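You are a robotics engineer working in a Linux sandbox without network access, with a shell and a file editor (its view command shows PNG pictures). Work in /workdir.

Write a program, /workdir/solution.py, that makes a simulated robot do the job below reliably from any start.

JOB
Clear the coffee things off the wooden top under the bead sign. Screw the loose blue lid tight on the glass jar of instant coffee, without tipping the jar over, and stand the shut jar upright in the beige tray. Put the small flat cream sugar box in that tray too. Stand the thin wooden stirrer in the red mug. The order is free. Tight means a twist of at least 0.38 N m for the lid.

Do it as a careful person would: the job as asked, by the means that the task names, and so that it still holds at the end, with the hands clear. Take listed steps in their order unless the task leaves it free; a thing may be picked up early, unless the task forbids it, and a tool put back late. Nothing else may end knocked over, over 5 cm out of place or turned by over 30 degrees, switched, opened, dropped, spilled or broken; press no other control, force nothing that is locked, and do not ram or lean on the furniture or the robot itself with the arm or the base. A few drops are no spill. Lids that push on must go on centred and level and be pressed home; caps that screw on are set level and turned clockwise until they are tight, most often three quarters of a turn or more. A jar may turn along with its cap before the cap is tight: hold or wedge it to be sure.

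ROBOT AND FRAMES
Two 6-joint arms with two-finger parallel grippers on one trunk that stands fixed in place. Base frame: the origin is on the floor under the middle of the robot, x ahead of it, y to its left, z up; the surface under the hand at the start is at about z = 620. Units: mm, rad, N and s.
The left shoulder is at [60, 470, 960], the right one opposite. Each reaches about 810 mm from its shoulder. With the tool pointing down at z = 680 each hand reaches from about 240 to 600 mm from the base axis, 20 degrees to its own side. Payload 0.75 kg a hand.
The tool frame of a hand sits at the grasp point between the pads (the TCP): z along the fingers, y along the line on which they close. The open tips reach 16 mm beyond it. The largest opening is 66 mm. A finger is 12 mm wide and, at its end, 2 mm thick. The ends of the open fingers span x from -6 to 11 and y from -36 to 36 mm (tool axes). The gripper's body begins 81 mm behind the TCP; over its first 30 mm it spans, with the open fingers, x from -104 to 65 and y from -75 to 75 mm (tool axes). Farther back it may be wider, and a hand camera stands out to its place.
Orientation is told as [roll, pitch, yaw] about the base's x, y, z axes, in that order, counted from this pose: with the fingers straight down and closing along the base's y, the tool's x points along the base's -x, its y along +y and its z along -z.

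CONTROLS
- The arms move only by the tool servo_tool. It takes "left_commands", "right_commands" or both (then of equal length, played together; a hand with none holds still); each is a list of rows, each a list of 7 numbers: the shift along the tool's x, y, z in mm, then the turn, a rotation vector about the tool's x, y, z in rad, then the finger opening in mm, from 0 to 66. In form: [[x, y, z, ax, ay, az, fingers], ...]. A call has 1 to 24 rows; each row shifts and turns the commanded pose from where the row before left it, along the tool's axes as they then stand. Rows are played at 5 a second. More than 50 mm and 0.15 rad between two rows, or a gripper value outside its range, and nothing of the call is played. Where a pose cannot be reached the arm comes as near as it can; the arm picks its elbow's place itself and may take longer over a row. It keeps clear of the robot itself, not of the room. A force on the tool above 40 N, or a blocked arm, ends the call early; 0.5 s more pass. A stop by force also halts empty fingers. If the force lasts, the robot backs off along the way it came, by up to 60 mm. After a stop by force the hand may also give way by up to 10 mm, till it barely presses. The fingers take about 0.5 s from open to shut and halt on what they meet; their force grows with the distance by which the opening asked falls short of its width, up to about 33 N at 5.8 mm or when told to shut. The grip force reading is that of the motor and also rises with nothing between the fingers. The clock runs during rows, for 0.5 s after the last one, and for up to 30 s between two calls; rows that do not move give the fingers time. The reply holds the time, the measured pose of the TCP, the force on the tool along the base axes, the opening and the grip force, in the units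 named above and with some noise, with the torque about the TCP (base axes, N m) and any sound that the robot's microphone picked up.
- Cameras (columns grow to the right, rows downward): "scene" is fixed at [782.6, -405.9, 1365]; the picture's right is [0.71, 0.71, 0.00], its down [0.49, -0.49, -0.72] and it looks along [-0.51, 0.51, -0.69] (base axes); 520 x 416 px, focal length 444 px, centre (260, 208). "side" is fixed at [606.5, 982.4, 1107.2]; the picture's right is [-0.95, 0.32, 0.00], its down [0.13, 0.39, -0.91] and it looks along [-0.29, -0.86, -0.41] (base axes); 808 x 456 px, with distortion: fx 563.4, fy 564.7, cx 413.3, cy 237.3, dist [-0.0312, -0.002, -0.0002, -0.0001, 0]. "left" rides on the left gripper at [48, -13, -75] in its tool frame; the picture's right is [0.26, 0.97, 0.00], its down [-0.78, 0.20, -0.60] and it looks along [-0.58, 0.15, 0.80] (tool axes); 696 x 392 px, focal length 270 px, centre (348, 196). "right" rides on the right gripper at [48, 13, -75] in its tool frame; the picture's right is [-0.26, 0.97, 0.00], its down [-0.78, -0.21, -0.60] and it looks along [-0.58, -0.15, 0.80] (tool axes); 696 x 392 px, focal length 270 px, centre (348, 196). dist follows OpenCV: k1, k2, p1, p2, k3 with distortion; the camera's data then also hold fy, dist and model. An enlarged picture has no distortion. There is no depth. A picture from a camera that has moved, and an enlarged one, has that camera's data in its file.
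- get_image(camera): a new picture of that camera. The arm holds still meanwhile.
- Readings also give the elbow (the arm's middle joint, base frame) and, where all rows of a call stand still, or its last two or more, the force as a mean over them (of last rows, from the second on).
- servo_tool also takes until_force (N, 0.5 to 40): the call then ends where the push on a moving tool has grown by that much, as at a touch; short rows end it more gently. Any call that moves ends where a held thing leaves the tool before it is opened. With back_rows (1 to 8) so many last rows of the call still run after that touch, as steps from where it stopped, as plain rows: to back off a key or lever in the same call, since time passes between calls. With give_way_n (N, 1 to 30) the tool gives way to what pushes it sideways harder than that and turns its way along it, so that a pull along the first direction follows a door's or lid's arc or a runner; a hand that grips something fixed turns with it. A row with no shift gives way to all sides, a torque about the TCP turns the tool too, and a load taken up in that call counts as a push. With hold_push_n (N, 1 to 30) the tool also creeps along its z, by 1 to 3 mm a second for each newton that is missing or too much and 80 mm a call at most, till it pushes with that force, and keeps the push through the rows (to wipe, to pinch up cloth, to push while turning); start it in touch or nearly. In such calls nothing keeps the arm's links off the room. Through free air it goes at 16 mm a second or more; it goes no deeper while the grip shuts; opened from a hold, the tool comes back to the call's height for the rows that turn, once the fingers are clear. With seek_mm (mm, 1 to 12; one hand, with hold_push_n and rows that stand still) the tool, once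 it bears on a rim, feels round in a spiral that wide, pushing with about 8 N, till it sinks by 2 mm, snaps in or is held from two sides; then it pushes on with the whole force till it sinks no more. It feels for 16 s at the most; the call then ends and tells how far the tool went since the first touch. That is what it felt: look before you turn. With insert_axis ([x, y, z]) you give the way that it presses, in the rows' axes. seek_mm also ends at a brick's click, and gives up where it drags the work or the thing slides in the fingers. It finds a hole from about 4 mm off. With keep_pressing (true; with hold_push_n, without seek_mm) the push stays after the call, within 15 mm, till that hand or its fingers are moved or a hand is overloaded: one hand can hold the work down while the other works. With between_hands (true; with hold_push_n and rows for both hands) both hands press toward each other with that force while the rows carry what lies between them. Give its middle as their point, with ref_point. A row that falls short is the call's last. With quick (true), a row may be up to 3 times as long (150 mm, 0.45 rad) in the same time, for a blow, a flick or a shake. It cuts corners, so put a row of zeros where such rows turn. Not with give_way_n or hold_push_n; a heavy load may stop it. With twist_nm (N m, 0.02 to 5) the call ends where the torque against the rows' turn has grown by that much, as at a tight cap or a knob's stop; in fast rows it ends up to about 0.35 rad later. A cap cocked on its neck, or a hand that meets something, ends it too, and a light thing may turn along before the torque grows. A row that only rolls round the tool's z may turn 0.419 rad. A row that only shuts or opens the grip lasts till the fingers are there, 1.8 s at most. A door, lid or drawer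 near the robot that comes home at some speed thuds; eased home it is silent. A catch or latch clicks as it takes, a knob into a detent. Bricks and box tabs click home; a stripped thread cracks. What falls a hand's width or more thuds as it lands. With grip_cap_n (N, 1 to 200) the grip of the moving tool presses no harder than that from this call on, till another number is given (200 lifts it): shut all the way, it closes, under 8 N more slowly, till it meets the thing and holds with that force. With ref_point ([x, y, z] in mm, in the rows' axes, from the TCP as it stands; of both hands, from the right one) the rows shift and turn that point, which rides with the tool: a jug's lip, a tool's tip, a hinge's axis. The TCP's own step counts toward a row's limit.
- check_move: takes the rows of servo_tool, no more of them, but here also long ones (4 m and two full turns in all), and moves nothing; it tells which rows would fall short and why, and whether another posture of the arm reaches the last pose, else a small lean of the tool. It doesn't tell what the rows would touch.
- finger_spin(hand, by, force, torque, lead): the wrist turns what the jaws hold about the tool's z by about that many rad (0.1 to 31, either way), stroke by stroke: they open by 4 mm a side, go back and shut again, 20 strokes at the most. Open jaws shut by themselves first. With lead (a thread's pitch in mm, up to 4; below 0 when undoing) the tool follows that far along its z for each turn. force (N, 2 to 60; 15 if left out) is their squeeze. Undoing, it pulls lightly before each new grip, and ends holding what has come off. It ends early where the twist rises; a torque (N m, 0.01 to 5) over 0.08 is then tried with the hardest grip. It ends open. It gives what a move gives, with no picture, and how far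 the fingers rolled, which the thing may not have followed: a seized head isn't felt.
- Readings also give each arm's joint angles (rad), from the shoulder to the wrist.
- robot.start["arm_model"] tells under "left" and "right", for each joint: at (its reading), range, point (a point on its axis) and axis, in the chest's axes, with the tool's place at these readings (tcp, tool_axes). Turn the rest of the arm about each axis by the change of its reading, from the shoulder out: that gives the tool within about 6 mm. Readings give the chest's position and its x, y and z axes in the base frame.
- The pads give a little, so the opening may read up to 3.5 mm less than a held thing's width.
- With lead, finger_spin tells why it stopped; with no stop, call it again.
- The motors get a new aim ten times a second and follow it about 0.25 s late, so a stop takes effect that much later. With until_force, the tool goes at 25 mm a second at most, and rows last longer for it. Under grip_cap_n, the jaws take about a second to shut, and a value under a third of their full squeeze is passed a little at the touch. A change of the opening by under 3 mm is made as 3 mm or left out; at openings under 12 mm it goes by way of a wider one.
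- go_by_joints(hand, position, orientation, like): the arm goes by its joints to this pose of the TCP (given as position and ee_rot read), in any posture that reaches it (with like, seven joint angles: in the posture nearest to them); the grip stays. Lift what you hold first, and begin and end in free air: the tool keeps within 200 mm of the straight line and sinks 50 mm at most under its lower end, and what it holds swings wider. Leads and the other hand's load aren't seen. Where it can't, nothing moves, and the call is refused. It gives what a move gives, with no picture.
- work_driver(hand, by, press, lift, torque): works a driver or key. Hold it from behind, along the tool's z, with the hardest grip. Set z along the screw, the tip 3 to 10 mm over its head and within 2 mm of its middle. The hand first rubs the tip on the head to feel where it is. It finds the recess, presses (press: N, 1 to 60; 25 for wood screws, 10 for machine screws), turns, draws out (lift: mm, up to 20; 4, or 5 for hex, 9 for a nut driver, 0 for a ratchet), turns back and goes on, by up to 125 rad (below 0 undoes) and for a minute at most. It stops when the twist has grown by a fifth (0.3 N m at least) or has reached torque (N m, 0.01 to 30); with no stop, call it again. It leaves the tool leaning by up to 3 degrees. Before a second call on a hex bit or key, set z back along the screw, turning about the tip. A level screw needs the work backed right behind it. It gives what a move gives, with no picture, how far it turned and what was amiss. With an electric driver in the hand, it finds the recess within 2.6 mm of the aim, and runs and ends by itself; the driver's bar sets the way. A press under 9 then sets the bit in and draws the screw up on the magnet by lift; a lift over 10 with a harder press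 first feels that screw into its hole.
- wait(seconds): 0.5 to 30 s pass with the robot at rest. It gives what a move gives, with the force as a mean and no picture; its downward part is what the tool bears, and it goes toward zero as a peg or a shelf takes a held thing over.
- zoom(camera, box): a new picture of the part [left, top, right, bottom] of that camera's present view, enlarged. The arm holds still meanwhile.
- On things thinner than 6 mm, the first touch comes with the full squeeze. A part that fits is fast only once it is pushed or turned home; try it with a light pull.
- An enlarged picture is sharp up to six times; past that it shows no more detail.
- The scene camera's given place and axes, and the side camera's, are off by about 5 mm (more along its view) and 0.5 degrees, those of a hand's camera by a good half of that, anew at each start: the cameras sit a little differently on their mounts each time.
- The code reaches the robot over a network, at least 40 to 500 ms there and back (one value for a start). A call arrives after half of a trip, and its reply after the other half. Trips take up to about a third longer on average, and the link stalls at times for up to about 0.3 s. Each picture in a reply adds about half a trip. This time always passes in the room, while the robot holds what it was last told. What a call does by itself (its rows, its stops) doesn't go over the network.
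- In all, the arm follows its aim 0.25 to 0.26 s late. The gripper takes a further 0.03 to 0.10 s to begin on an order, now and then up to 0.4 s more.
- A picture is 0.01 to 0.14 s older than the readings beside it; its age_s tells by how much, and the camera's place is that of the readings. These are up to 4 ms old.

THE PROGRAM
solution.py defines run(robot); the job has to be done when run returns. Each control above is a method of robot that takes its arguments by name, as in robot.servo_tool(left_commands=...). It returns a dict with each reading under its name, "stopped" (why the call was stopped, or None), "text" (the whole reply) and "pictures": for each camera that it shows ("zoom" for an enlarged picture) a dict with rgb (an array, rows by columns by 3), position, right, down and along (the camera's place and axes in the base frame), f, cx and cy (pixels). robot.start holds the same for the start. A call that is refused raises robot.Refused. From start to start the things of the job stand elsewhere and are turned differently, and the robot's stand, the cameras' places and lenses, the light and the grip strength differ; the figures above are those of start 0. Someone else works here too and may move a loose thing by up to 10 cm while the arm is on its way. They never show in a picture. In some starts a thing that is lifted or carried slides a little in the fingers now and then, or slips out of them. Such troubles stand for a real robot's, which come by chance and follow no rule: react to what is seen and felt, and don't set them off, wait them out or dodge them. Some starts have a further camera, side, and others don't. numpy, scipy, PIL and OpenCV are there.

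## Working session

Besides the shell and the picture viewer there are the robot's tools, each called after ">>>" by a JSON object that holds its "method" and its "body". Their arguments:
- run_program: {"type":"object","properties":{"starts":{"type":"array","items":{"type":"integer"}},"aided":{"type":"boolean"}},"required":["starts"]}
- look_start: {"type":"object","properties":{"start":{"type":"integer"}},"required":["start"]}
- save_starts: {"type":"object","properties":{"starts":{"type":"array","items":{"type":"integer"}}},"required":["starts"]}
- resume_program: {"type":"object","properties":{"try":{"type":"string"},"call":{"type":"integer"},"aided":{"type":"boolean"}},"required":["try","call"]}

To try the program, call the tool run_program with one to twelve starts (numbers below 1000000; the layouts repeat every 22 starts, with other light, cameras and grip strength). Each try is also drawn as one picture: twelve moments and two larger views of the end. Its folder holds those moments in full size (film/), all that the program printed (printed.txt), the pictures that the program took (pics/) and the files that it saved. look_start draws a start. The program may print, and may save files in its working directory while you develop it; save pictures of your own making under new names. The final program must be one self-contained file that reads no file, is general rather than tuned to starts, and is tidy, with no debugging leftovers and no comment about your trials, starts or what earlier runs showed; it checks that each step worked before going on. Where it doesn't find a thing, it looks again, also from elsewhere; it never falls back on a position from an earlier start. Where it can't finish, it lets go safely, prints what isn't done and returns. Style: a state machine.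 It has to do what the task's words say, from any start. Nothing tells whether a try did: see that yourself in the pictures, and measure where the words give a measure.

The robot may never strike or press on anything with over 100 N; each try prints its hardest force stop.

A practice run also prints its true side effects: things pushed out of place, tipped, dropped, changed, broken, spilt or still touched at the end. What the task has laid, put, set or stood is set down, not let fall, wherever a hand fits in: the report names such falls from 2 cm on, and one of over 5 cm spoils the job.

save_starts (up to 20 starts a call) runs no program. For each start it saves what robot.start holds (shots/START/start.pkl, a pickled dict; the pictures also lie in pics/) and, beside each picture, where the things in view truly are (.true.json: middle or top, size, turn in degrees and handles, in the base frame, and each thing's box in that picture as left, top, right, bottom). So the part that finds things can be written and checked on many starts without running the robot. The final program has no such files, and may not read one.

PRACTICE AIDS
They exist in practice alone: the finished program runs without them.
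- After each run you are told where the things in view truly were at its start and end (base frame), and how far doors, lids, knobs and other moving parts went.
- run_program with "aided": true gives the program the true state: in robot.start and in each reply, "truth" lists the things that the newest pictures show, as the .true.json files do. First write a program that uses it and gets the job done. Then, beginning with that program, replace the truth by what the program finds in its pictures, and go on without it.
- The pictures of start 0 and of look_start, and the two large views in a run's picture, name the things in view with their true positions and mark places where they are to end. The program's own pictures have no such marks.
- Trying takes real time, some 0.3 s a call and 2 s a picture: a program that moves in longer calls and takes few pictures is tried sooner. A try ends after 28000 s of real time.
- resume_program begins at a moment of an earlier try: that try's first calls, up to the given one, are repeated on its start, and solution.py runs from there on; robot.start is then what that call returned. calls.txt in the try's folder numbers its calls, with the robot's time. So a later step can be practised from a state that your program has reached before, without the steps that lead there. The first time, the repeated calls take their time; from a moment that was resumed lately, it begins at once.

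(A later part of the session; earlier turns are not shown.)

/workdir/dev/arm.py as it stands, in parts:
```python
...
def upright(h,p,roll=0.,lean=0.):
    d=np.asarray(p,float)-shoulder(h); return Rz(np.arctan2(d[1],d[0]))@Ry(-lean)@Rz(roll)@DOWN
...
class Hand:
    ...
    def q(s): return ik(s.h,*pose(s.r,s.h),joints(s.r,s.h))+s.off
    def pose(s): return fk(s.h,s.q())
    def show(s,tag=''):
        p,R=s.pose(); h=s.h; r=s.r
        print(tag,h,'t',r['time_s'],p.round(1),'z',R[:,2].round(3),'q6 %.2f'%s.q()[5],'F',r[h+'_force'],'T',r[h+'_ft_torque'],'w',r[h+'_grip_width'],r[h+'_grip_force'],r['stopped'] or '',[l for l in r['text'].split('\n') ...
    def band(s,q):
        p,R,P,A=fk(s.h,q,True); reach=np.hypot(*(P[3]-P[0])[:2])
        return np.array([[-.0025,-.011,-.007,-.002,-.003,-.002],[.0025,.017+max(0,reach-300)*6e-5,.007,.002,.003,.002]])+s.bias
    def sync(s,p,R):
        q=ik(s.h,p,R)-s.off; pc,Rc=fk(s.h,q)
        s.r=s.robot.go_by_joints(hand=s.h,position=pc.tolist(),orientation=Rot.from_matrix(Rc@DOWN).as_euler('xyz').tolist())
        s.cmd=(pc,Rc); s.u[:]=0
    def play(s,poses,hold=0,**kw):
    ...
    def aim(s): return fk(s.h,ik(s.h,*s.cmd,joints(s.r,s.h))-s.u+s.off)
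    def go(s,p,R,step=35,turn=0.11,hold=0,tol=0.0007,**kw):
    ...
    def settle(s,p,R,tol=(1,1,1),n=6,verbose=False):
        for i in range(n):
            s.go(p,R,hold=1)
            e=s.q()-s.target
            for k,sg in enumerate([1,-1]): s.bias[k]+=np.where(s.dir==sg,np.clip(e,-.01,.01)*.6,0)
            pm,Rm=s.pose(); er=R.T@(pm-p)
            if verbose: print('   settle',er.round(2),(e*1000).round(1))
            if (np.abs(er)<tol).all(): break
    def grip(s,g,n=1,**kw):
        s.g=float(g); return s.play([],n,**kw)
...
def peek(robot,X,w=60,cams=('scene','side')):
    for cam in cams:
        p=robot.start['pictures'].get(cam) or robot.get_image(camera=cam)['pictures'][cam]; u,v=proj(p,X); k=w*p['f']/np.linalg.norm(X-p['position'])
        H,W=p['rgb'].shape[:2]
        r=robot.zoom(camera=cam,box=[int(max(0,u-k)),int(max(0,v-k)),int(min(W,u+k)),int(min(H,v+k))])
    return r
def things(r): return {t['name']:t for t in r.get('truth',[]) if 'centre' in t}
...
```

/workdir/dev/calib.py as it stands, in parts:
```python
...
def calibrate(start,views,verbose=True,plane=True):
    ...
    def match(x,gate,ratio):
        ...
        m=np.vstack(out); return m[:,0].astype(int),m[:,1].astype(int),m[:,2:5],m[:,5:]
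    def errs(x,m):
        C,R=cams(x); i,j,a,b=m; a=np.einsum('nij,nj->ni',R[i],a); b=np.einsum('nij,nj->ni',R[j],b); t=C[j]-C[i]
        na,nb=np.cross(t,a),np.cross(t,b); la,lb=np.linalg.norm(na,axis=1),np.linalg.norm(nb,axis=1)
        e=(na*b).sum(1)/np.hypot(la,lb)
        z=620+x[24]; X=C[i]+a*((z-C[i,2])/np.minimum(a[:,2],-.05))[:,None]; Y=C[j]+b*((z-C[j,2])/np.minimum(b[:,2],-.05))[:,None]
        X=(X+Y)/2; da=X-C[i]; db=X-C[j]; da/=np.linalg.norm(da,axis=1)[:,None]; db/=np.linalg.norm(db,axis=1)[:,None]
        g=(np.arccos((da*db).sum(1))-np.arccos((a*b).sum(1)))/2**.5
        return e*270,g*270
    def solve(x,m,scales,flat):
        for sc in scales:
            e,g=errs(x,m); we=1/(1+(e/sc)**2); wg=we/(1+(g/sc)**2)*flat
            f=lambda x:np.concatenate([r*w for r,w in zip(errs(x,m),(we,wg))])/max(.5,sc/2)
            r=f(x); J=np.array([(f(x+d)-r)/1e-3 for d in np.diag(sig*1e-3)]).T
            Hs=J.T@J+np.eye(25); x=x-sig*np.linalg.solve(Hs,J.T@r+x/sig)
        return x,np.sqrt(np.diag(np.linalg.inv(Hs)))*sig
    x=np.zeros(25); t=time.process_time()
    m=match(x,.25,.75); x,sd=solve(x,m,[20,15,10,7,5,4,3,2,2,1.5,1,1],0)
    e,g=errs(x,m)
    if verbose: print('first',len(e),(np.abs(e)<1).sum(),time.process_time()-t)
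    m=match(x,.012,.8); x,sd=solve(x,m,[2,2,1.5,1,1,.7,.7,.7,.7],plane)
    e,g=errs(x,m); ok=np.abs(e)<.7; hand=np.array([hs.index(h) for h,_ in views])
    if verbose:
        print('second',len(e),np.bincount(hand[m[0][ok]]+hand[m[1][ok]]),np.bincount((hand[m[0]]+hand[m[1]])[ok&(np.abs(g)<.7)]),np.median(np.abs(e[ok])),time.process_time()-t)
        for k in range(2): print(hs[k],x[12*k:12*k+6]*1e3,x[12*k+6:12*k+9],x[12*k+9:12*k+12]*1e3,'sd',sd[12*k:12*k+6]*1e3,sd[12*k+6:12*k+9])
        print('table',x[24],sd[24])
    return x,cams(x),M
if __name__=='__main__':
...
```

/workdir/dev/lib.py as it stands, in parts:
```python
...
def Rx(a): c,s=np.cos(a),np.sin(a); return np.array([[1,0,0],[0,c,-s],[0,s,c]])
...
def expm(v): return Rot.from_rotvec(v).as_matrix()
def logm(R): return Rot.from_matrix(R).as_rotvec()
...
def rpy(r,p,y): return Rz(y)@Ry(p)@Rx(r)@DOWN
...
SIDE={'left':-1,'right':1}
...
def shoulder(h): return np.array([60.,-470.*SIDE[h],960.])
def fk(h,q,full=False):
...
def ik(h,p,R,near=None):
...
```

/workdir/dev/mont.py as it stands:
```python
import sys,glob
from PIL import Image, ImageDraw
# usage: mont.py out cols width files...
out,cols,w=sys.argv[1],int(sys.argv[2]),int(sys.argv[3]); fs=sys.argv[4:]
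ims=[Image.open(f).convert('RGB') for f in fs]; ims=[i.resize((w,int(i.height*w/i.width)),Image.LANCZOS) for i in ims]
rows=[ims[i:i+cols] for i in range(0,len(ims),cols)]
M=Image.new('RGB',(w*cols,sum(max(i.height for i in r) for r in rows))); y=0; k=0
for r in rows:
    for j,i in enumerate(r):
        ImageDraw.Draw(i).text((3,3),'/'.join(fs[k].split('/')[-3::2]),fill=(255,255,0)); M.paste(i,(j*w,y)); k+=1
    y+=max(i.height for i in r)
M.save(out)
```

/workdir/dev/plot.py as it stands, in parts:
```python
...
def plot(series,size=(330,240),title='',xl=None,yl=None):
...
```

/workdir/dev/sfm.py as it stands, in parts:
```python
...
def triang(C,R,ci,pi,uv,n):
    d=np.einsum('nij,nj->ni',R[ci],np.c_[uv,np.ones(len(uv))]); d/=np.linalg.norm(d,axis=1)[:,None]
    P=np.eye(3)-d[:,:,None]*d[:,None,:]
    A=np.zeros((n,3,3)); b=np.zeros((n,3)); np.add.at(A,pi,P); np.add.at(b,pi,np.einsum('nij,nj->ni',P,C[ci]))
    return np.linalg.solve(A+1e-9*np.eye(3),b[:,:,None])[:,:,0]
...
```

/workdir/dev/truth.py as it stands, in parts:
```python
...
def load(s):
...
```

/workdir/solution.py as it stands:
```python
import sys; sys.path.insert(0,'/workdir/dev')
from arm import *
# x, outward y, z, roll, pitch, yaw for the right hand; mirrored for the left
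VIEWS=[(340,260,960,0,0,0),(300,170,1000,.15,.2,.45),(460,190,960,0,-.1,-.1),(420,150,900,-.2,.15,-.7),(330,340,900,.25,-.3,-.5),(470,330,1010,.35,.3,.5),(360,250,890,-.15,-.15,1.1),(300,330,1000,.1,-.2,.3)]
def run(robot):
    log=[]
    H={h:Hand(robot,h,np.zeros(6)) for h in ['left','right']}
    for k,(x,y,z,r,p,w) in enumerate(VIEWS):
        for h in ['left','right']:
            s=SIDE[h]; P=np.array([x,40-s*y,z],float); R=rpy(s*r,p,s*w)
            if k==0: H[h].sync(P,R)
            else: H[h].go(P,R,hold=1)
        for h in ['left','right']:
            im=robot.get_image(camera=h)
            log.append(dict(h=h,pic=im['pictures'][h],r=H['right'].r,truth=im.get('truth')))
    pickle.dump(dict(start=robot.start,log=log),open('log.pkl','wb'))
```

```bash
cd /workdir/dev; sed -i 's/    return x,cams(x),M/    calibrate.m=[a[ok] for a in m]\n    return x,cams(x),M/' calib.py; python3 - <<'E'
from calib import *
for s in [0,1,17]:
    D=pickle.load(open(f'../runs/009_start{s}/log.pkl','rb')); V=[(l['h'],l['pic']) for l in D['log']]
    x,(C,R),M=calibrate(D['start'],V,plane=0,verbose=False)
    i,j,a,b=calibrate.m; a=np.einsum('nij,nj->ni',R[i],a); b=np.einsum('nij,nj->ni',R[j],b); t=C[j]-C[i]
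    n=np.cross(a,b); la=(np.cross(t,b)*n).sum(1)/(n*n).sum(1); X=C[i]+a*la[:,None]
    hand=i%2+j%2
    for k in range(3):
        for z0,w in [(620,15),(0,40)]:
            ok=(hand==k)&(np.abs(X[:,2]-z0)<w)&(np.linalg.norm(n,axis=1)>.1)
            if ok.sum()<8: continue
            A=np.c_[np.ones(ok.sum()),X[ok,:2]-[450,0]]; c=least_squares(lambda c:A@c-X[ok,2],[z0,0,0],loss='cauchy',f_scale=w/15).x
            print(s,k,z0,ok.sum(),c*[1,1e3,1e3],np.percentile(np.abs(A@c-X[ok,2]),[50,80]))
E
```

```text
0 0 620 666 [618.793   2.331  -0.503] [0.829 5.614]
0 0 0 11 [ 3.349 16.906 -7.165] [1.909 8.627]
0 1 620 101 [620.362   4.302  -2.941] [0.984 5.875]
0 1 0 81 [ 3.057  4.567 -0.567] [2.93  6.428]
0 2 620 305 [619.9     7.027  -1.314] [2.268 6.045]
0 2 0 859 [-0.507 -0.165  0.658] [2.394 5.817]
1 0 620 1254 [619.334   4.604   2.78 ] [1.365 3.82 ]
1 0 0 156 [-4.524 -3.651  7.023] [3.118 7.252]
1 1 620 213 [620.099   7.237  -7.085] [0.906 3.371]
1 1 0 130 [-12.688  -5.308  -3.641] [3.146 7.589]
1 2 620 278 [624.099  18.811   6.017] [2.748 6.862]
1 2 0 757 [-2.681  0.25  -8.552] [2.198 5.339]
17 0 620 234 [625.434  20.008  -6.945] [2.527 6.408]
17 0 0 432 [ 3.237  4.835 -7.097] [2.289 5.46 ]
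17 1 620 48 [622.287  18.786 -10.864] [2.063 6.964]
17 1 0 94 [ 8.158 13.606  1.57 ] [2.956 8.288]
17 2 620 131 [628.35    8.633  10.369] [3.806 7.735]
17 2 0 617 [-7.135 -8.836 -6.09 ] [3.677 7.521]
```

```bash
cd /workdir/dev; python3 - <<'E'
import calib, sfm
from calib import *
for s in [1,17]:
    D=pickle.load(open(f'../runs/009_start{s}/log.pkl','rb')); V=[(l['h'],l['pic']) for l in D['log']]
    x,(C0,R0),M=calibrate(D['start'],V,plane=0,verbose=False)
    i,j,a,b=calibrate.m; n=len(i)
    ci=np.r_[i,j]; pi=np.r_[np.arange(n),np.arange(n)]; uv=np.r_[a[:,:2]/a[:,2:],b[:,:2]/b[:,2:]]
    aa=np.einsum('nij,nj->ni',R0[i],a); bb=np.einsum('nij,nj->ni',R0[j],b); par=np.linalg.norm(np.cross(aa,bb),axis=1)
    X=sfm.triang(C0,R0,ci,pi,uv,n)
    print(s,np.histogram(X[:,2],bins=[-1e4,-50,-20,20,50,300,600,610,615,618,622,625,630,640,700,800,1e4])[0])
    for k in range(16):
        ok=((i==k)|(j==k))&(np.abs(X[:,2]-620)<15)&(par>.1); fl=((i==k)|(j==k))&(np.abs(X[:,2])<50)&(par>.05)
        print(V[k][0],k//2,((i==k)|(j==k)).sum(),ok.sum(),np.percentile(X[ok,2],[25,50,75]) if ok.any() else '',fl.sum(),np.percentile(X[fl,2],[25,50,75]) if fl.any() else '')
E
```

```text
1 [ 141  155 1970  120   42   52   31   80  191 1055  232  201  172  142  230   99]
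left 0 783 326 [618.716 620.399 622.126] 170 [-4.859  2.927  9.91 ]
right 0 933 114 [619.552 622.123 629.409] 328 [ 0.652  7.631 12.204]
left 1 693 346 [618.947 620.234 621.852] 216 [-13.985  -9.084  -0.231]
right 1 865 124 [619.418 620.685 627.812] 488 [-2.926  3.45   5.406]
left 2 760 509 [619.11  620.556 622.141] 173 [-1.662  2.981 10.479]
right 2 726 112 [618.925 620.361 622.469] 527 [ 4.863  7.927 11.16 ]
left 3 379 321 [619.122 620.592 622.098] 22 [-1.108  9.301 29.317]
right 3 197 109 [619.629 620.885 627.451] 57 [-7.558  0.027  8.681]
left 4 585 251 [619.72  620.623 621.971] 71 [-4.696  0.206  8.659]
right 4 759 35 [618.296 620.497 629.032] 366 [2.893 6.523 9.384]
left 5 549 360 [619.854 620.708 621.705] 140 [-1.113  2.689  6.065]
right 5 522 68 [619.76  620.868 628.897] 388 [3.308 4.706 6.222]
left 6 530 307 [619.308 620.556 621.829] 6 [-8.391 -8.005 -4.723]
right 6 280 124 [618.399 619.99  625.461] 16 [-7.016 -5.249  4.002]
left 7 629 301 [617.617 619.214 620.821] 164 [-13.603  -3.734   4.2  ]
right 7 672 85 [619.424 624.946 629.641] 406 [-1.856  2.406  5.894]
17 [ 194  162 2249  126   92   47   11   11   16  104   57  113  211  203  295  121]
left 0 757 70 [622.009 627.344 630.991] 241 [-7.151 -3.183  1.132]
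right 0 888 43 [621.716 627.366 631.696] 304 [-5.849 -1.575  1.577]
left 1 533 73 [621.06  627.173 631.873] 248 [-5.461 -3.365  1.063]
right 1 678 59 [624.678 630.01  631.648] 353 [-11.911  -3.629  -0.703]
left 2 524 81 [620.635 624.223 629.123] 299 [-7.831 -4.855 -1.377]
right 2 659 31 [620.774 626.197 630.542] 516 [-4.219  0.523  4.012]
left 3 161 71 [620.98  623.267 628.143] 50 [-0.388  2.767  6.942]
right 3 132 19 [619.266 621.418 626.243] 70 [-8.586 -2.127  5.506]
left 4 544 46 [620.619 621.573 628.947] 206 [-7.807 -3.83   0.976]
right 4 705 25 [619.964 626.998 631.648] 292 [-2.681  1.784  4.429]
left 5 412 50 [621.492 627.597 630.602] 285 [-5.094 -3.168 -1.079]
right 5 461 34 [620.049 624.584 629.127] 337 [-5.661 -2.184  0.517]
left 6 227 67 [621.325 628.797 631.86 ] 7 [-3.136 -1.943  3.15 ]
right 6 234 43 [623.817 629.123 631.06 ] 31 [-5.526 -0.473  3.219]
left 7 540 56 [626.463 629.396 630.795] 281 [-5.932 -2.112  2.109]
right 7 649 56 [622.446 626.788 630.97 ] 362 [-16.551 -11.8    -7.258]
```

```bash
cd /workdir; python3 - <<'E'
s=open('dev/calib.py').read()
s=s.replace("z=620+x[24]; X=","z=level[0]; X=").replace("    def errs(x,m):","    level=[620.]\n    def errs(x,m):")
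s=s.replace("            e,g=errs(x,m); we=","            level[0]=0.; g0=errs(x,m)[1]; level[0]=620.; g1=errs(x,m)[1]; level[0]=np.where(np.abs(g0)<np.abs(g1),0.,620.)\n            e,g=errs(x,m); we=")
s=s.replace("    m=match(x,.012,.8);","    level[0]=620.\n    m=match(x,.012,.8);")
s=s.replace("2,2,1.5,1,1,.7,.7,.7,.7","2,1.5,1,1,.7,.7,.5,.5,.5,.5")
open('dev/calib.py','w').write(s)
E
cd dev; python3 calib.py ../runs/009_start0 ../runs/009_start1 ../runs/009_start17 | grep -v table
```

```text
../runs/009_start0
first 3840 2382 1.8764492
second 4787 [1345  385 2092] [ 844  187 1835] 0.10967908635861333 3.646363109
left [-13.136  -2.689   2.409  21.011  13.4   -50.45 ] [-1.21   0.354  1.053] [ 2.585 -3.734  0.789] sd [0.409 0.677 0.667 0.153 0.485 4.956] [0.131 0.274 0.199]
right [ -6.149  -1.467  -0.963  35.025  -4.313 -22.397] [-2.636 -2.099 -0.386] [-4.453  4.848 -0.172] sd [0.361 0.803 0.767 0.166 0.398 4.953] [0.152 0.259 0.224]
../runs/009_start1
first 4999 3318 2.0330710099999996
second 5978 [2225  496 2242] [1857  294 1835] 0.13326171357446964 3.9782478390000007
left [-27.289  -5.48    4.637  49.815  47.497  47.148] [-0.821  0.827  0.069] [ 0.725 -0.332 -0.805] sd [0.366 0.62  0.622 0.136 0.427 4.951] [0.136 0.262 0.169]
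right [ 3.656 -5.711  4.037 24.756 -9.61  27.348] [-1.71  -3.835  4.072] [ 1.133 -0.374  0.875] sd [0.295 0.692 0.714 0.161 0.411 4.953] [0.157 0.259 0.233]
../runs/009_start17
first 4295 2487 2.12366589
second 4939 [1644  405 1998] [1225  121 1561] 0.10163176287961573 4.21908133
left [-13.576  -3.029  -3.838  63.93  -30.866   0.273] [0.185 0.201 1.961] [ 2.033  2.255 -0.025] sd [0.51  0.833 0.915 0.171 0.599 4.953] [0.177 0.309 0.258]
right [-11.432  -3.16    2.783  17.543 -14.13    5.923] [-0.014  1.051  1.547] [-3.307 -0.051 -0.051] sd [0.447 0.759 0.765 0.176 0.494 4.953] [0.159 0.262 0.286]
```

```bash
cd /workdir; cat >> dev/arm.py <<'E'
OFF={(0,'left'):np.array([-13.1,-2.7,2.4,21,13.4,-50.5])/1e3,(0,'right'):np.array([-6.1,-1.5,-1,35,-4.3,-22.4])/1e3,(1,'left'):np.array([-27,-5.2,4.2,49.8,47.8,47.1])/1e3,(1,'right'):np.array([3.6,-4.5,3,24.4,-9,27.3])/1e3}
E
cat > solution.py <<'E'
import sys; sys.path.insert(0,'/workdir/dev')
from arm import *
def run(robot):
    L=Hand(robot,'left',OFF[1,'left']); Rr=Hand(robot,'right',OFF[1,'right'])
    Rr.sync(np.array([330,-330,950.]),rpy(0,0,0))
    lid=np.array([310,-40,0.]); h=L; R=upright(h.h,lid)
    h.sync(lid+[0,0,880],R); h.show()
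    h.go(lid+[0,0,700],R); h.show()
    h.settle(lid+[0,0,670],R,tol=(1.5,.3,3),verbose=True); h.show()
    robot.get_image(camera=h.h)
    for z in range(664,640,-4):
        h.go(lid+[0,0,z],R); h.show(z)
        if h.r[h.h+'_force'][2]>18: break
    robot.get_image(camera=h.h); peek(robot,lid+[0,0,650],cams=['side'])
    h.grip(0); h.show('shut')
    robot.get_image(camera=h.h)
    h.go(lid+[0,0,700],R,step=15); h.show('lift')
    robot.get_image(camera=h.h); print(things(peek(robot,lid+[0,0,700],cams=['side']))['lid'])
E
cat > dev/last.sh <<'E'
#!/bin/bash
# last.sh cols width : montage of the newest run's own pictures
cd /workdir; R=$(ls -dt runs/* | head -1); python3 dev/mont.py dev/t.png $1 $2 $(ls $R/pics/*.png | grep -v /000_ | tail -n ${3:-99})
E
chmod +x dev/last.sh
```

```text
(no output)
```

>>> {"method": "run_program", "body": {"starts": [1], "aided": true}}

```text
start 1: the program ran to its end; ended at 23 s after 23 calls; force stops 0; side effects: none; picture: runs/010_start1/film.png
truly, at the start (base frame, mm): coffee jar middle [311.0, 96.0, 701.0], turned -14.0 degrees; wooden stirrer middle [384.0, -304.0, 622.0], turned -149.0 degrees; staff mug0 top [543.0, -69.0, 626.0], turned 9.0 degrees; finished work tray top [365.0, 383.0, 622.0], turned -51.0 degrees; sugar box middle [445.0, -9.0, 626.0], turned 93.0 degrees; lid middle [310.0, -40.0, 633.0], turned -90.0 degrees; mug middle [561.0, -66.0, 668.0], turned 9.0 degrees; finished work tray middle [365.0, 383.0, 640.0], turned -51.0 degrees
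truly, at the end (base frame, mm): coffee jar middle [311.0, 96.0, 701.0], turned -14.0 degrees; wooden stirrer middle [384.0, -304.0, 622.0], turned -149.0 degrees; staff mug0 top [543.0, -69.0, 626.0], turned 9.0 degrees; finished work tray top [365.0, 383.0, 622.0], turned -51.0 degrees; sugar box middle [445.0, -9.0, 626.0], turned 93.0 degrees; lid middle [301.0, -46.0, 633.0], turned -90.0 degrees; mug middle [561.0, -66.0, 668.0], turned 9.0 degrees; top plan chest drawer middle [509.0, 80.0, 532.0], slid to 0.0 (shut 0.0, open 613.0); second plan chest drawer middle [509.0, 80.0, 431.0], slid to -0.0 (shut 0.0, open 613.0); capsule machine crank middle [580.0, -630.0, 901.0], turned to 0.0 degrees (shut 0.0, open 1110.0); finished work tray middle [365.0, 383.0, 640.0], turned -51.0 degrees; third plan chest drawer middle [509.0, 80.0, 330.0], slid to 0.0 (shut 0.0, open 613.0)
truly, parts that move: capsule machine crank turns from 0 (shut) to 1110 (open) degrees: 0 at the start, 0 to 0 on the way, 0 at the end; top plan chest drawer slides from 0 (shut) to 613 (open) mm: 0 at the start, 0 to 0 on the way, 0 at the end; second plan chest drawer slides from 0 (shut) to 613 (open) mm: -0 at the start, -0 to -0 on the way, -0 at the end; third plan chest drawer slides from 0 (shut) to 613 (open) mm: 0 at the start, 0 to 0 on the way, 0 at the end
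 left t 3.5 [309.5 -35.7 871.3] z [-0.013  0.022 -1.   ] q6 0.00 F [-11.7, 25.9, -1.4] T [0.0, 0.1, 0.05] w 65.9 0.1  []
 left t 5.4 [305.9 -32.2 689. ] z [-0.007  0.024 -1.   ] q6 0.00 F [-9.0, 21.1, 6.9] T [0.4, 0.05, -0.03] w 65.9 0.1  []
   settle [ 8.09 -0.32  7.51] [  0.6  -2.   32.8  -0.2 -12.9  -4.5]
   settle [ 7.94 -0.29  7.6 ] [  0.2  -1.   31.    0.9 -11.9  -3.5]
   settle [ 6.83 -0.02  7.53] [ -0.3   0.4  27.7   1.1 -14.   -1. ]
   settle [ 6.07 -0.05  7.34] [ 0.1  3.5 20.4 -0.  -9.6  1.8]
   settle [1.7  1.05 1.51] [ 0.   6.1 -7.4 -6.  12.1  1.7]
   settle [ 5.3  -0.17  5.17] [-0.1  7.2  4.3  1.2  8.7 -1.9]
 left t 12.4 [307.5 -35.3 664.8] z [-0.01   0.018 -1.   ] q6 -0.00 F [11.0, -24.8, -10.2] T [0.41, 0.08, -0.02] w 65.9 0.1  []
664 left t 13.7 [309.3 -37.3 664.1] z [-0.001  0.005 -1.   ] q6 -0.00 F [-10.2, 20.9, 8.3] T [0.33, 0.22, 0.01] w 65.9 0.0  []
660 left t 14.7 [309.2 -37.4 663. ] z [ 0.     0.003 -1.   ] q6 0.00 F [3.6, -6.6, 1.7] T [-0.01, -0.1, -0.08] w 65.9 0.1  []
656 left t 15.6 [309.  -37.1 662.7] z [-0.     0.004 -1.   ] q6 0.00 F [3.3, -6.4, 3.1] T [0.03, 0.15, -0.03] w 65.9 0.1  []
652 left t 16.6 [308.9 -37.1 662.7] z [-0.002  0.004 -1.   ] q6 0.00 F [7.2, -14.8, 4.6] T [0.35, 0.51, -0.11] w 65.9 0.1  []
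648 left t 17.6 [309.  -37.1 662.7] z [-0.002  0.004 -1.   ] q6 0.00 F [6.6, -13.6, 5.6] T [0.35, 0.51, -0.06] w 65.9 0.1  []
644 left t 18.5 [308.6 -37.5 662.4] z [-0.001 -0.001 -1.   ] q6 0.00 F [9.3, -18.2, 8.5] T [0.41, 0.69, -0.14] w 65.9 0.1  []
shut left t 20.6 [309.9 -37.6 662.7] z [ 0.009 -0.011 -1.   ] q6 0.01 F [7.4, -14.8, 7.3] T [0.49, 0.39, 0.04] w 0.0 24.2  []
lift left t 22.5 [303.8 -30.9 711.2] z [-0.011  0.025 -1.   ] q6 0.01 F [10.7, -24.0, -10.3] T [-0.37, -0.07, 0.01] w 0.0 24.2  []
{'name': 'lid', 'centre': [301.0, -46.0, 633.0], 'size': [66.0, 65.0, 26.0], 'yaw': -90.0, 'tilt': 0, 'foot_top_z': [620.0, 646.0]}
```

```bash
cd /workdir; dev/last.sh 3 480
```

```text
(no output)
```

View /workdir/dev/t.png

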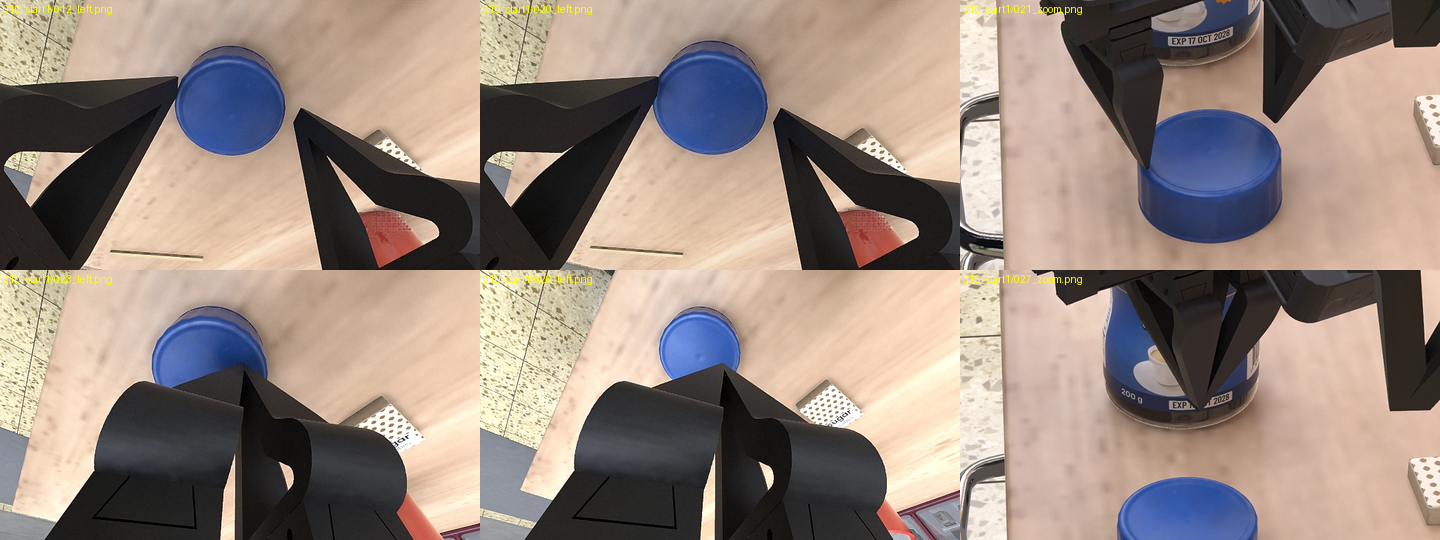

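```bash
cd /workdir; cat > solution.py <<'E'
import sys; sys.path.insert(0,'/workdir/dev')
from arm import *
def run(robot):
    rng=np.random.default_rng(int(robot.start['left_position'][0])); log=[]
    H={h:Hand(robot,h,np.zeros(6)) for h in ['left','right']}
    H['right'].sync(np.array([330,-380,950.]),rpy(0,0,0)); H['left'].sync(np.array([330,380,950.]),rpy(0,0,0))
    for h in H:
        a=H[h]; a.band=lambda q: np.zeros((2,6)); s=SIDE[h]
        for i in range(14):
            az=s*(rng.uniform(.55,.7) if h=='right' else rng.uniform(0,.3)); r=rng.uniform(330,590)
            z=rng.uniform(790,900) if h=='right' else rng.uniform(730,860)
            p=shoulder(h)*[1,1,0]+[r*np.cos(az),r*np.sin(az),z]; R=upright(h,p)@expm([rng.normal()*.02,0,rng.normal()*.3])
            if ik(h,p+[0,0,-25],R) is None: continue
            for d in [0,-20,0]:
                q0=a.q(); r_=a.go(p+[0,0,d],R,hold=1)
                log.append(dict(h=h,q0=q0,qc=ik(h,*a.cmd),q=a.q(),r=r_,dir=a.dir.copy()))
        a.go(np.array([330,-s*380,950.]),rpy(0,0,0))
    pickle.dump(log,open('log.pkl','wb'))
E
```

```text
(no output)
```

>>> {"method": "run_program", "body": {"starts": [1,4], "aided": true}}

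```text
start 1: the program ran to its end; ended at 127 s after 88 calls; force stops 0; side effects: none; picture: runs/011_start1/film.png
truly, at the start (base frame, mm): coffee jar middle [311.0, 96.0, 701.0], turned -14.0 degrees; wooden stirrer middle [384.0, -304.0, 622.0], turned -149.0 degrees; staff mug0 top [543.0, -69.0, 626.0], turned 9.0 degrees; finished work tray top [365.0, 383.0, 622.0], turned -51.0 degrees; sugar box middle [445.0, -9.0, 626.0], turned 93.0 degrees; lid middle [310.0, -40.0, 633.0], turned -90.0 degrees; mug middle [561.0, -66.0, 668.0], turned 9.0 degrees; finished work tray middle [365.0, 383.0, 640.0], turned -51.0 degrees
truly, at the end (base frame, mm): coffee jar middle [311.0, 96.0, 701.0], turned -14.0 degrees; wooden stirrer middle [384.0, -304.0, 622.0], turned -149.0 degrees; staff mug0 top [543.0, -69.0, 626.0], turned 9.0 degrees; finished work tray top [365.0, 383.0, 622.0], turned -51.0 degrees; sugar box middle [445.0, -9.0, 626.0], turned 93.0 degrees; finished work tray middle [365.0, 383.0, 640.0], turned -51.0 degrees; capsule machine crank middle [580.0, -630.0, 901.0], turned to 0.0 degrees (shut 0.0, open 1110.0)
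truly, parts that move: capsule machine crank turns from 0 (shut) to 1110 (open) degrees: 0 at the start, 0 to 0 on the way, 0 at the end

start 4: the program ran to its end; ended at 119 s after 88 calls; force stops 0; side effects: none; picture: runs/011_start4/film.png
truly, at the start (base frame, mm): coffee jar middle [343.0, 34.0, 701.0], turned 71.0 degrees; wooden stirrer middle [373.0, -408.0, 622.0], turned 46.0 degrees; staff mug0 top [592.0, -178.0, 626.0], turned 38.0 degrees; finished work tray top [418.0, 325.0, 622.0], turned 40.0 degrees; sugar box middle [488.0, -57.0, 626.0], turned 15.0 degrees; lid middle [310.0, -140.0, 633.0], turned -90.0 degrees; finished work tray middle [418.0, 325.0, 640.0], turned 40.0 degrees; mug middle [607.0, -167.0, 668.0], turned 38.0 degrees; star charm middle [787.0, 129.0, 853.0], turned -88.0 degrees; star charm middle [785.0, 165.0, 853.0], turned 148.0 degrees; round bead middle [787.0, 67.0, 860.0], turned 165.0 degrees; round bead middle [787.0, 33.0, 860.0], turned -71.0 degrees; button middle [787.0, 227.0, 853.0], turned -105.0 degrees; button middle [787.0, 261.0, 853.0], turned 131.0 degrees; button middle [787.0, 130.0, 780.0], turned -156.0 degrees; button middle [787.0, 164.0, 780.0], turned 80.0 degrees
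truly, at the end (base frame, mm): coffee jar middle [343.0, 34.0, 701.0], turned 71.0 degrees; wooden stirrer middle [373.0, -408.0, 622.0], turned 46.0 degrees; staff mug0 top [592.0, -178.0, 626.0], turned 38.0 degrees; finished work tray top [418.0, 325.0, 622.0], turned 40.0 degrees; sugar box middle [488.0, -57.0, 626.0], turned 15.0 degrees; finished work tray middle [418.0, 325.0, 640.0], turned 40.0 degrees; lid middle [310.0, -140.0, 633.0], turned -90.0 degrees; capsule machine crank middle [580.0, -730.0, 901.0], turned to 0.0 degrees (shut 0.0, open 1110.0); mug middle [607.0, -167.0, 668.0], turned 38.0 degrees
truly, parts that move: capsule machine crank turns from 0 (shut) to 1110 (open) degrees: 0 at the start, 0 to 0 on the way, 0 at the end; second left small parts cabinet drawer slides from 0 (shut) to 125 (open) mm: 0 at the start, 0 to 0 on the way, 0 at the end; top plan chest drawer slides from 0 (shut) to 613 (open) mm: 0 at the start, 0 to 0 on the way, 0 at the end
```

```bash
cd /workdir/dev; python3 - <<'E'
from lib import *; from plot import *; import glob
np.set_printoptions(precision=3,suppress=True,linewidth=200)
rows=[]
for run in sorted(glob.glob('../runs/011*')):
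    L=pickle.load(open(f'{run}/log.pkl','rb'))
    for h in ['left','right']:
        l=[x for x in L if x['h']==h]; e=np.array([x['q']-x['qc'] for x in l])*1e3; d=np.array([x['q']-x['q0'] for x in l])
        reach=np.array([np.hypot(*(fk(h,x['q'],True)[2][3]-shoulder(h))[:2]) for x in l]); o=np.argsort(reach); e,d,reach=e[o],d[o],reach[o]
        rows.append(np.hstack([plot([(reach[m],e[m,j]) for m in [d[:,j]>.004,d[:,j]<-.004,np.abs(d[:,j])<=.004] if m.any()],size=(270,190),title=f'{run[-1]}{h} j{j+1}') for j in range(6)]))
cv2.imwrite('t.png',np.vstack(rows))
E
```

```text
(no output)
```

View /workdir/dev/t.png

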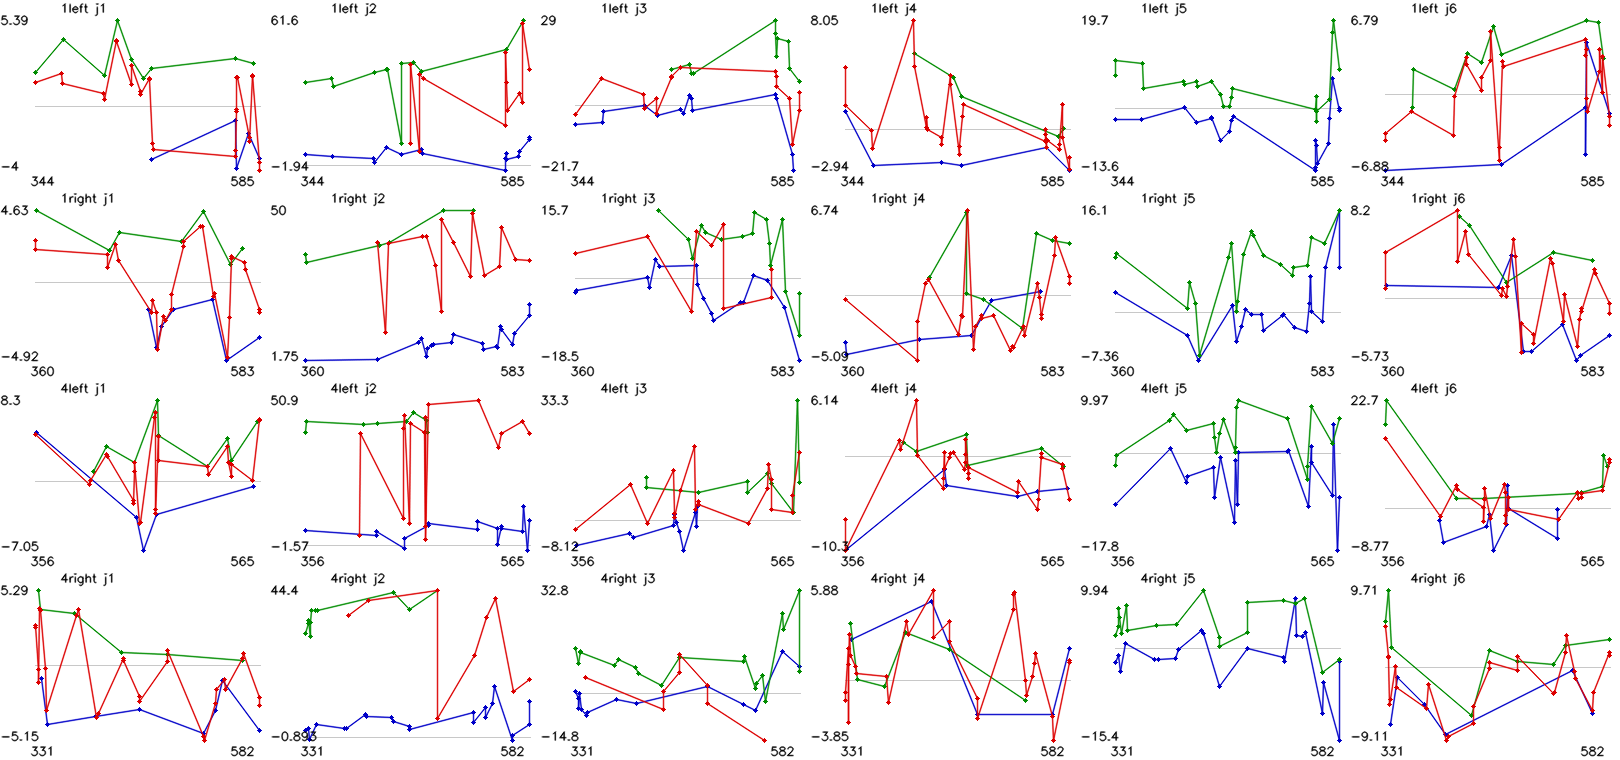

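```bash
cd /workdir
python3 - <<'E'
s=open('dev/arm.py').read()
a=s.index("        return np.array([[-.0025"); b=s.index("    def sync")
s=s[:a]+"        return np.array([[-.0025,.002+(reach-330)*2e-5,-.003,-.002,-.004,-.003],[.0025,.033+(reach-330)*5e-5,.011,.002,.005,.003]])+s.bias\n"+s[b:]
a=s.index("    def go("); b=s.index("    def grip")
s=s[:a]+'''    def line(s,p,R,step=35,turn=0.11,start=None):
        p0,R0=start or s.aim(); v=logm(R0.T@R); d=np.asarray(p,float)-p0
        n=max(1,int(np.ceil(max(np.linalg.norm(d)/step,np.linalg.norm(v)/turn))))
        return [(p0+d*i/n,R0@expm(v*i/n)) for i in range(1,n+1)]
    def follow(s,path,hold=0,tol=0.0007,learn=True,**kw):
        q=s.q(); out=[]; s.dir=np.zeros(6)
        for p,R in path:
            qn=ik(s.h,p,R,q); b=s.band(qn); e=qn-q
            s.u=np.where(e>tol,-b[0],np.where(e<-tol,-b[1],s.u)); s.dir=np.where(np.abs(e)>tol,np.sign(e),s.dir); q=np.where(np.abs(e)>tol,qn,q)
            out.append(fk(s.h,qn-s.off+s.u))
        s.target=qn
        s.play(out,hold,**kw)
        if learn and not s.r['stopped']:
            e=s.q()-s.target
            for k,sg in enumerate([1,-1]): s.bias[k]+=np.where(s.dir==sg,np.clip(e,-.01,.01)*.5,0)
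        return s.r
    def go(s,p,R,step=35,turn=0.11,**kw): return s.follow(s.line(p,R,step,turn),**kw)
    def settle(s,p,R,tol=(1,1,1),n=6,verbose=False):
        for i in range(n):
            s.go(p,R,hold=1)
            pm,Rm=s.pose(); er=R.T@(pm-p)
            if verbose: print('   settle',er.round(2),((s.q()-s.target)*1000).round(1))
            if (np.abs(er)<tol).all(): break
'''+s[b:]
s=s.replace("        s.cmd=(pc,Rc); s.u[:]=0","        s.cmd=(pc,Rc); s.u=q-(s.q()-s.off)")
open('dev/arm.py','w').write(s)
E
cat > solution.py <<'E'
import sys; sys.path.insert(0,'/workdir/dev')
from arm import *
def hooked(c,R,side,tilt,gap,depth):
    """pose with the finger on `side` (+-y) `gap` outside the lid wall and `depth` under the top c"""
    Rt=R@Rx(side*tilt); tip=c+R@[0,side*(32.5+gap),depth]
    return tip-Rt@[0,side*33.5,16],Rt
def run(robot):
    L=Hand(robot,'left',OFF[1,'left']); Rr=Hand(robot,'right',OFF[1,'right'])
    Rr.sync(np.array([330,-330,950.]),rpy(0,0,0))
    lid=np.array([310,-40,646.]); h=L; R=upright(h.h,lid)
    h.sync(lid+[0,0,230],R); h.show()
    h.go(*hooked(lid,R,1,.2,8,-25)); h.show()
    h.settle(*hooked(lid,R,1,.2,8,-5),tol=(1.5,1,1.5),verbose=True); h.show()
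    h.settle(*hooked(lid,R,1,.2,8,9),tol=(1.5,1,1.5),verbose=True); h.show()
    robot.get_image(camera=h.h)
    h.go(*hooked(lid,R,1,.2,-4,9),step=3); h.show('push')
    robot.get_image(camera=h.h)
    h.follow([hooked(lid,R,1,.2*(1-t),-4-2*t,9+3*t) for t in np.linspace(.1,1,10)],learn=False); h.show('level')
    robot.get_image(camera=h.h); peek(robot,lid,cams=['side'])
    h.go(*hooked(lid,R,1,0,-6,21),step=3,learn=False); h.show('down')
    robot.get_image(camera=h.h)
    h.grip(0); h.show('shut')
    robot.get_image(camera=h.h)
    h.go(h.pose()[0]+[0,0,50],R,step=15); h.show('lift')
    robot.get_image(camera=h.h); print(things(peek(robot,lid+[0,0,40],cams=['side']))['lid'])
E
```

```text
(no output)
```

>>> {"method": "run_program", "body": {"starts": [1], "aided": true}}

```text
start 1: the program ran to its end; ended at 25 s after 23 calls; force stops 0; side effects: coffee jar/cap is still touched; picture: runs/012_start1/film.png
truly, at the start (base frame, mm): coffee jar middle [311.0, 96.0, 701.0], turned -14.0 degrees; wooden stirrer middle [384.0, -304.0, 622.0], turned -149.0 degrees; staff mug0 top [543.0, -69.0, 626.0], turned 9.0 degrees; finished work tray top [365.0, 383.0, 622.0], turned -51.0 degrees; sugar box middle [445.0, -9.0, 626.0], turned 93.0 degrees; lid middle [310.0, -40.0, 633.0], turned -90.0 degrees; mug middle [561.0, -66.0, 668.0], turned 9.0 degrees; finished work tray middle [365.0, 383.0, 640.0], turned -51.0 degrees
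truly, at the end (base frame, mm): coffee jar middle [311.0, 96.0, 701.0], turned -14.0 degrees; wooden stirrer middle [384.0, -304.0, 622.0], turned -149.0 degrees; staff mug0 top [543.0, -69.0, 626.0], turned 9.0 degrees; finished work tray top [365.0, 383.0, 622.0], turned -51.0 degrees; sugar box middle [445.0, -9.0, 626.0], turned 93.0 degrees; lid middle [303.0, -33.0, 705.0], turned -92.0 degrees; mug middle [561.0, -66.0, 668.0], turned 9.0 degrees; top plan chest drawer middle [509.0, 80.0, 532.0], slid to 0.0 (shut 0.0, open 613.0); second plan chest drawer middle [509.0, 80.0, 431.0], slid to -0.0 (shut 0.0, open 613.0); capsule machine crank middle [580.0, -630.0, 901.0], turned to 0.0 degrees (shut 0.0, open 1110.0); finished work tray middle [365.0, 383.0, 640.0], turned -51.0 degrees
truly, parts that move: capsule machine crank turns from 0 (shut) to 1110 (open) degrees: 0 at the start, 0 to 0 on the way, 0 at the end; top plan chest drawer slides from 0 (shut) to 613 (open) mm: 0 at the start, 0 to 0 on the way, 0 at the end; second plan chest drawer slides from 0 (shut) to 613 (open) mm: -0 at the start, -0 to -0 on the way, -0 at the end; third plan chest drawer slides from 0 (shut) to 613 (open) mm: 0 at the start, 0 to 0 on the way, 0 at the end
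 left t 3.5 [309.5 -36.3 868. ] z [-0.011  0.019 -1.   ] q6 0.00 F [-12.1, 27.0, -2.2] T [-0.4, -0.08, 0.03] w 65.9 0.1  []
 left t 5.2 [319.5 -32.6 692.7] z [-0.178 -0.078 -0.981] q6 -0.18 F [-12.3, 20.4, 7.3] T [0.38, 0.13, -0.07] w 65.9 0.0  []
   settle [0.88 0.86 0.3 ] [-0.7 -2.8  7.3 -2.2 -4.1  0.8]
 left t 6.4 [320.1 -34.1 672.9] z [-0.177 -0.086 -0.981] q6 -0.19 F [-13.3, 21.6, 8.4] T [0.43, 0.13, -0.13] w 65.9 0.2  []
   settle [  0.62  -1.85 -13.54] [ -0.8 -38.5  30.9  -3.4   7.8   3.5]
   settle [ -2.2   -2.07 -12.79] [ -1.2 -37.8  32.5   3.3  -9.2  -3.7]
   settle [ -0.9   -0.93 -11.34] [ -1.1 -38.7  39.7  -2.2 -14.5  -3.5]
   settle [  1.1   -1.85 -10.46] [ -0.7 -37.9  41.2   1.1  -7.4  -0.9]
   settle [ 1.54 -1.77 -9.98] [ -1.1 -37.6  42.6   2.1  -7.8  -1.8]
   settle [ 3.09 -1.59 -8.83] [ -1.3 -38.5  48.9   2.7  -9.4  -0.6]
 left t 13.1 [318.6 -32.4 668.3] z [-0.18  -0.088 -0.98 ] q6 -0.19 F [5.5, -10.8, 1.1] T [0.37, 0.12, -0.15] w 65.9 0.0  []
push left t 15.1 [307.6 -36.1 672.7] z [-0.177 -0.091 -0.98 ] q6 -0.16 F [13.4, -23.8, -11.0] T [0.37, 0.15, -0.13] w 65.9 0.0  []
level left t 18.3 [302.6 -39.5 657.3] z [-0.003 -0.011 -1.   ] q6 0.01 F [-3.1, 10.7, 4.9] T [0.3, 0.26, 0.02] w 65.9 0.1  []
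down left t 19.9 [302.7 -40.3 657.5] z [ 0.003 -0.013 -1.   ] q6 0.02 F [-7.6, 18.7, 8.0] T [0.0, 0.12, 0.0] w 65.9 0.0  []
shut left t 22.0 [302.8 -40.7 657.6] z [ 0.005 -0.012 -1.   ] q6 0.02 F [-8.5, 19.9, 7.3] T [-0.35, -0.03, -0.01] w 63.5 32.6  []
lift left t 24.0 [298.7 -32.1 729.9] z [-0.003  0.009 -1.   ] q6 0.01 F [10.7, -23.1, -9.3] T [-0.38, -0.18, 0.01] w 63.5 32.7  []
{'name': 'lid', 'centre': [303.0, -33.0, 705.0], 'size': [66.0, 65.0, 26.0], 'yaw': -92.0, 'tilt': 1, 'foot_top_z': [692.0, 719.0]}
```

```bash
cd /workdir; dev/last.sh 4 400
```

```text
(no output)
```

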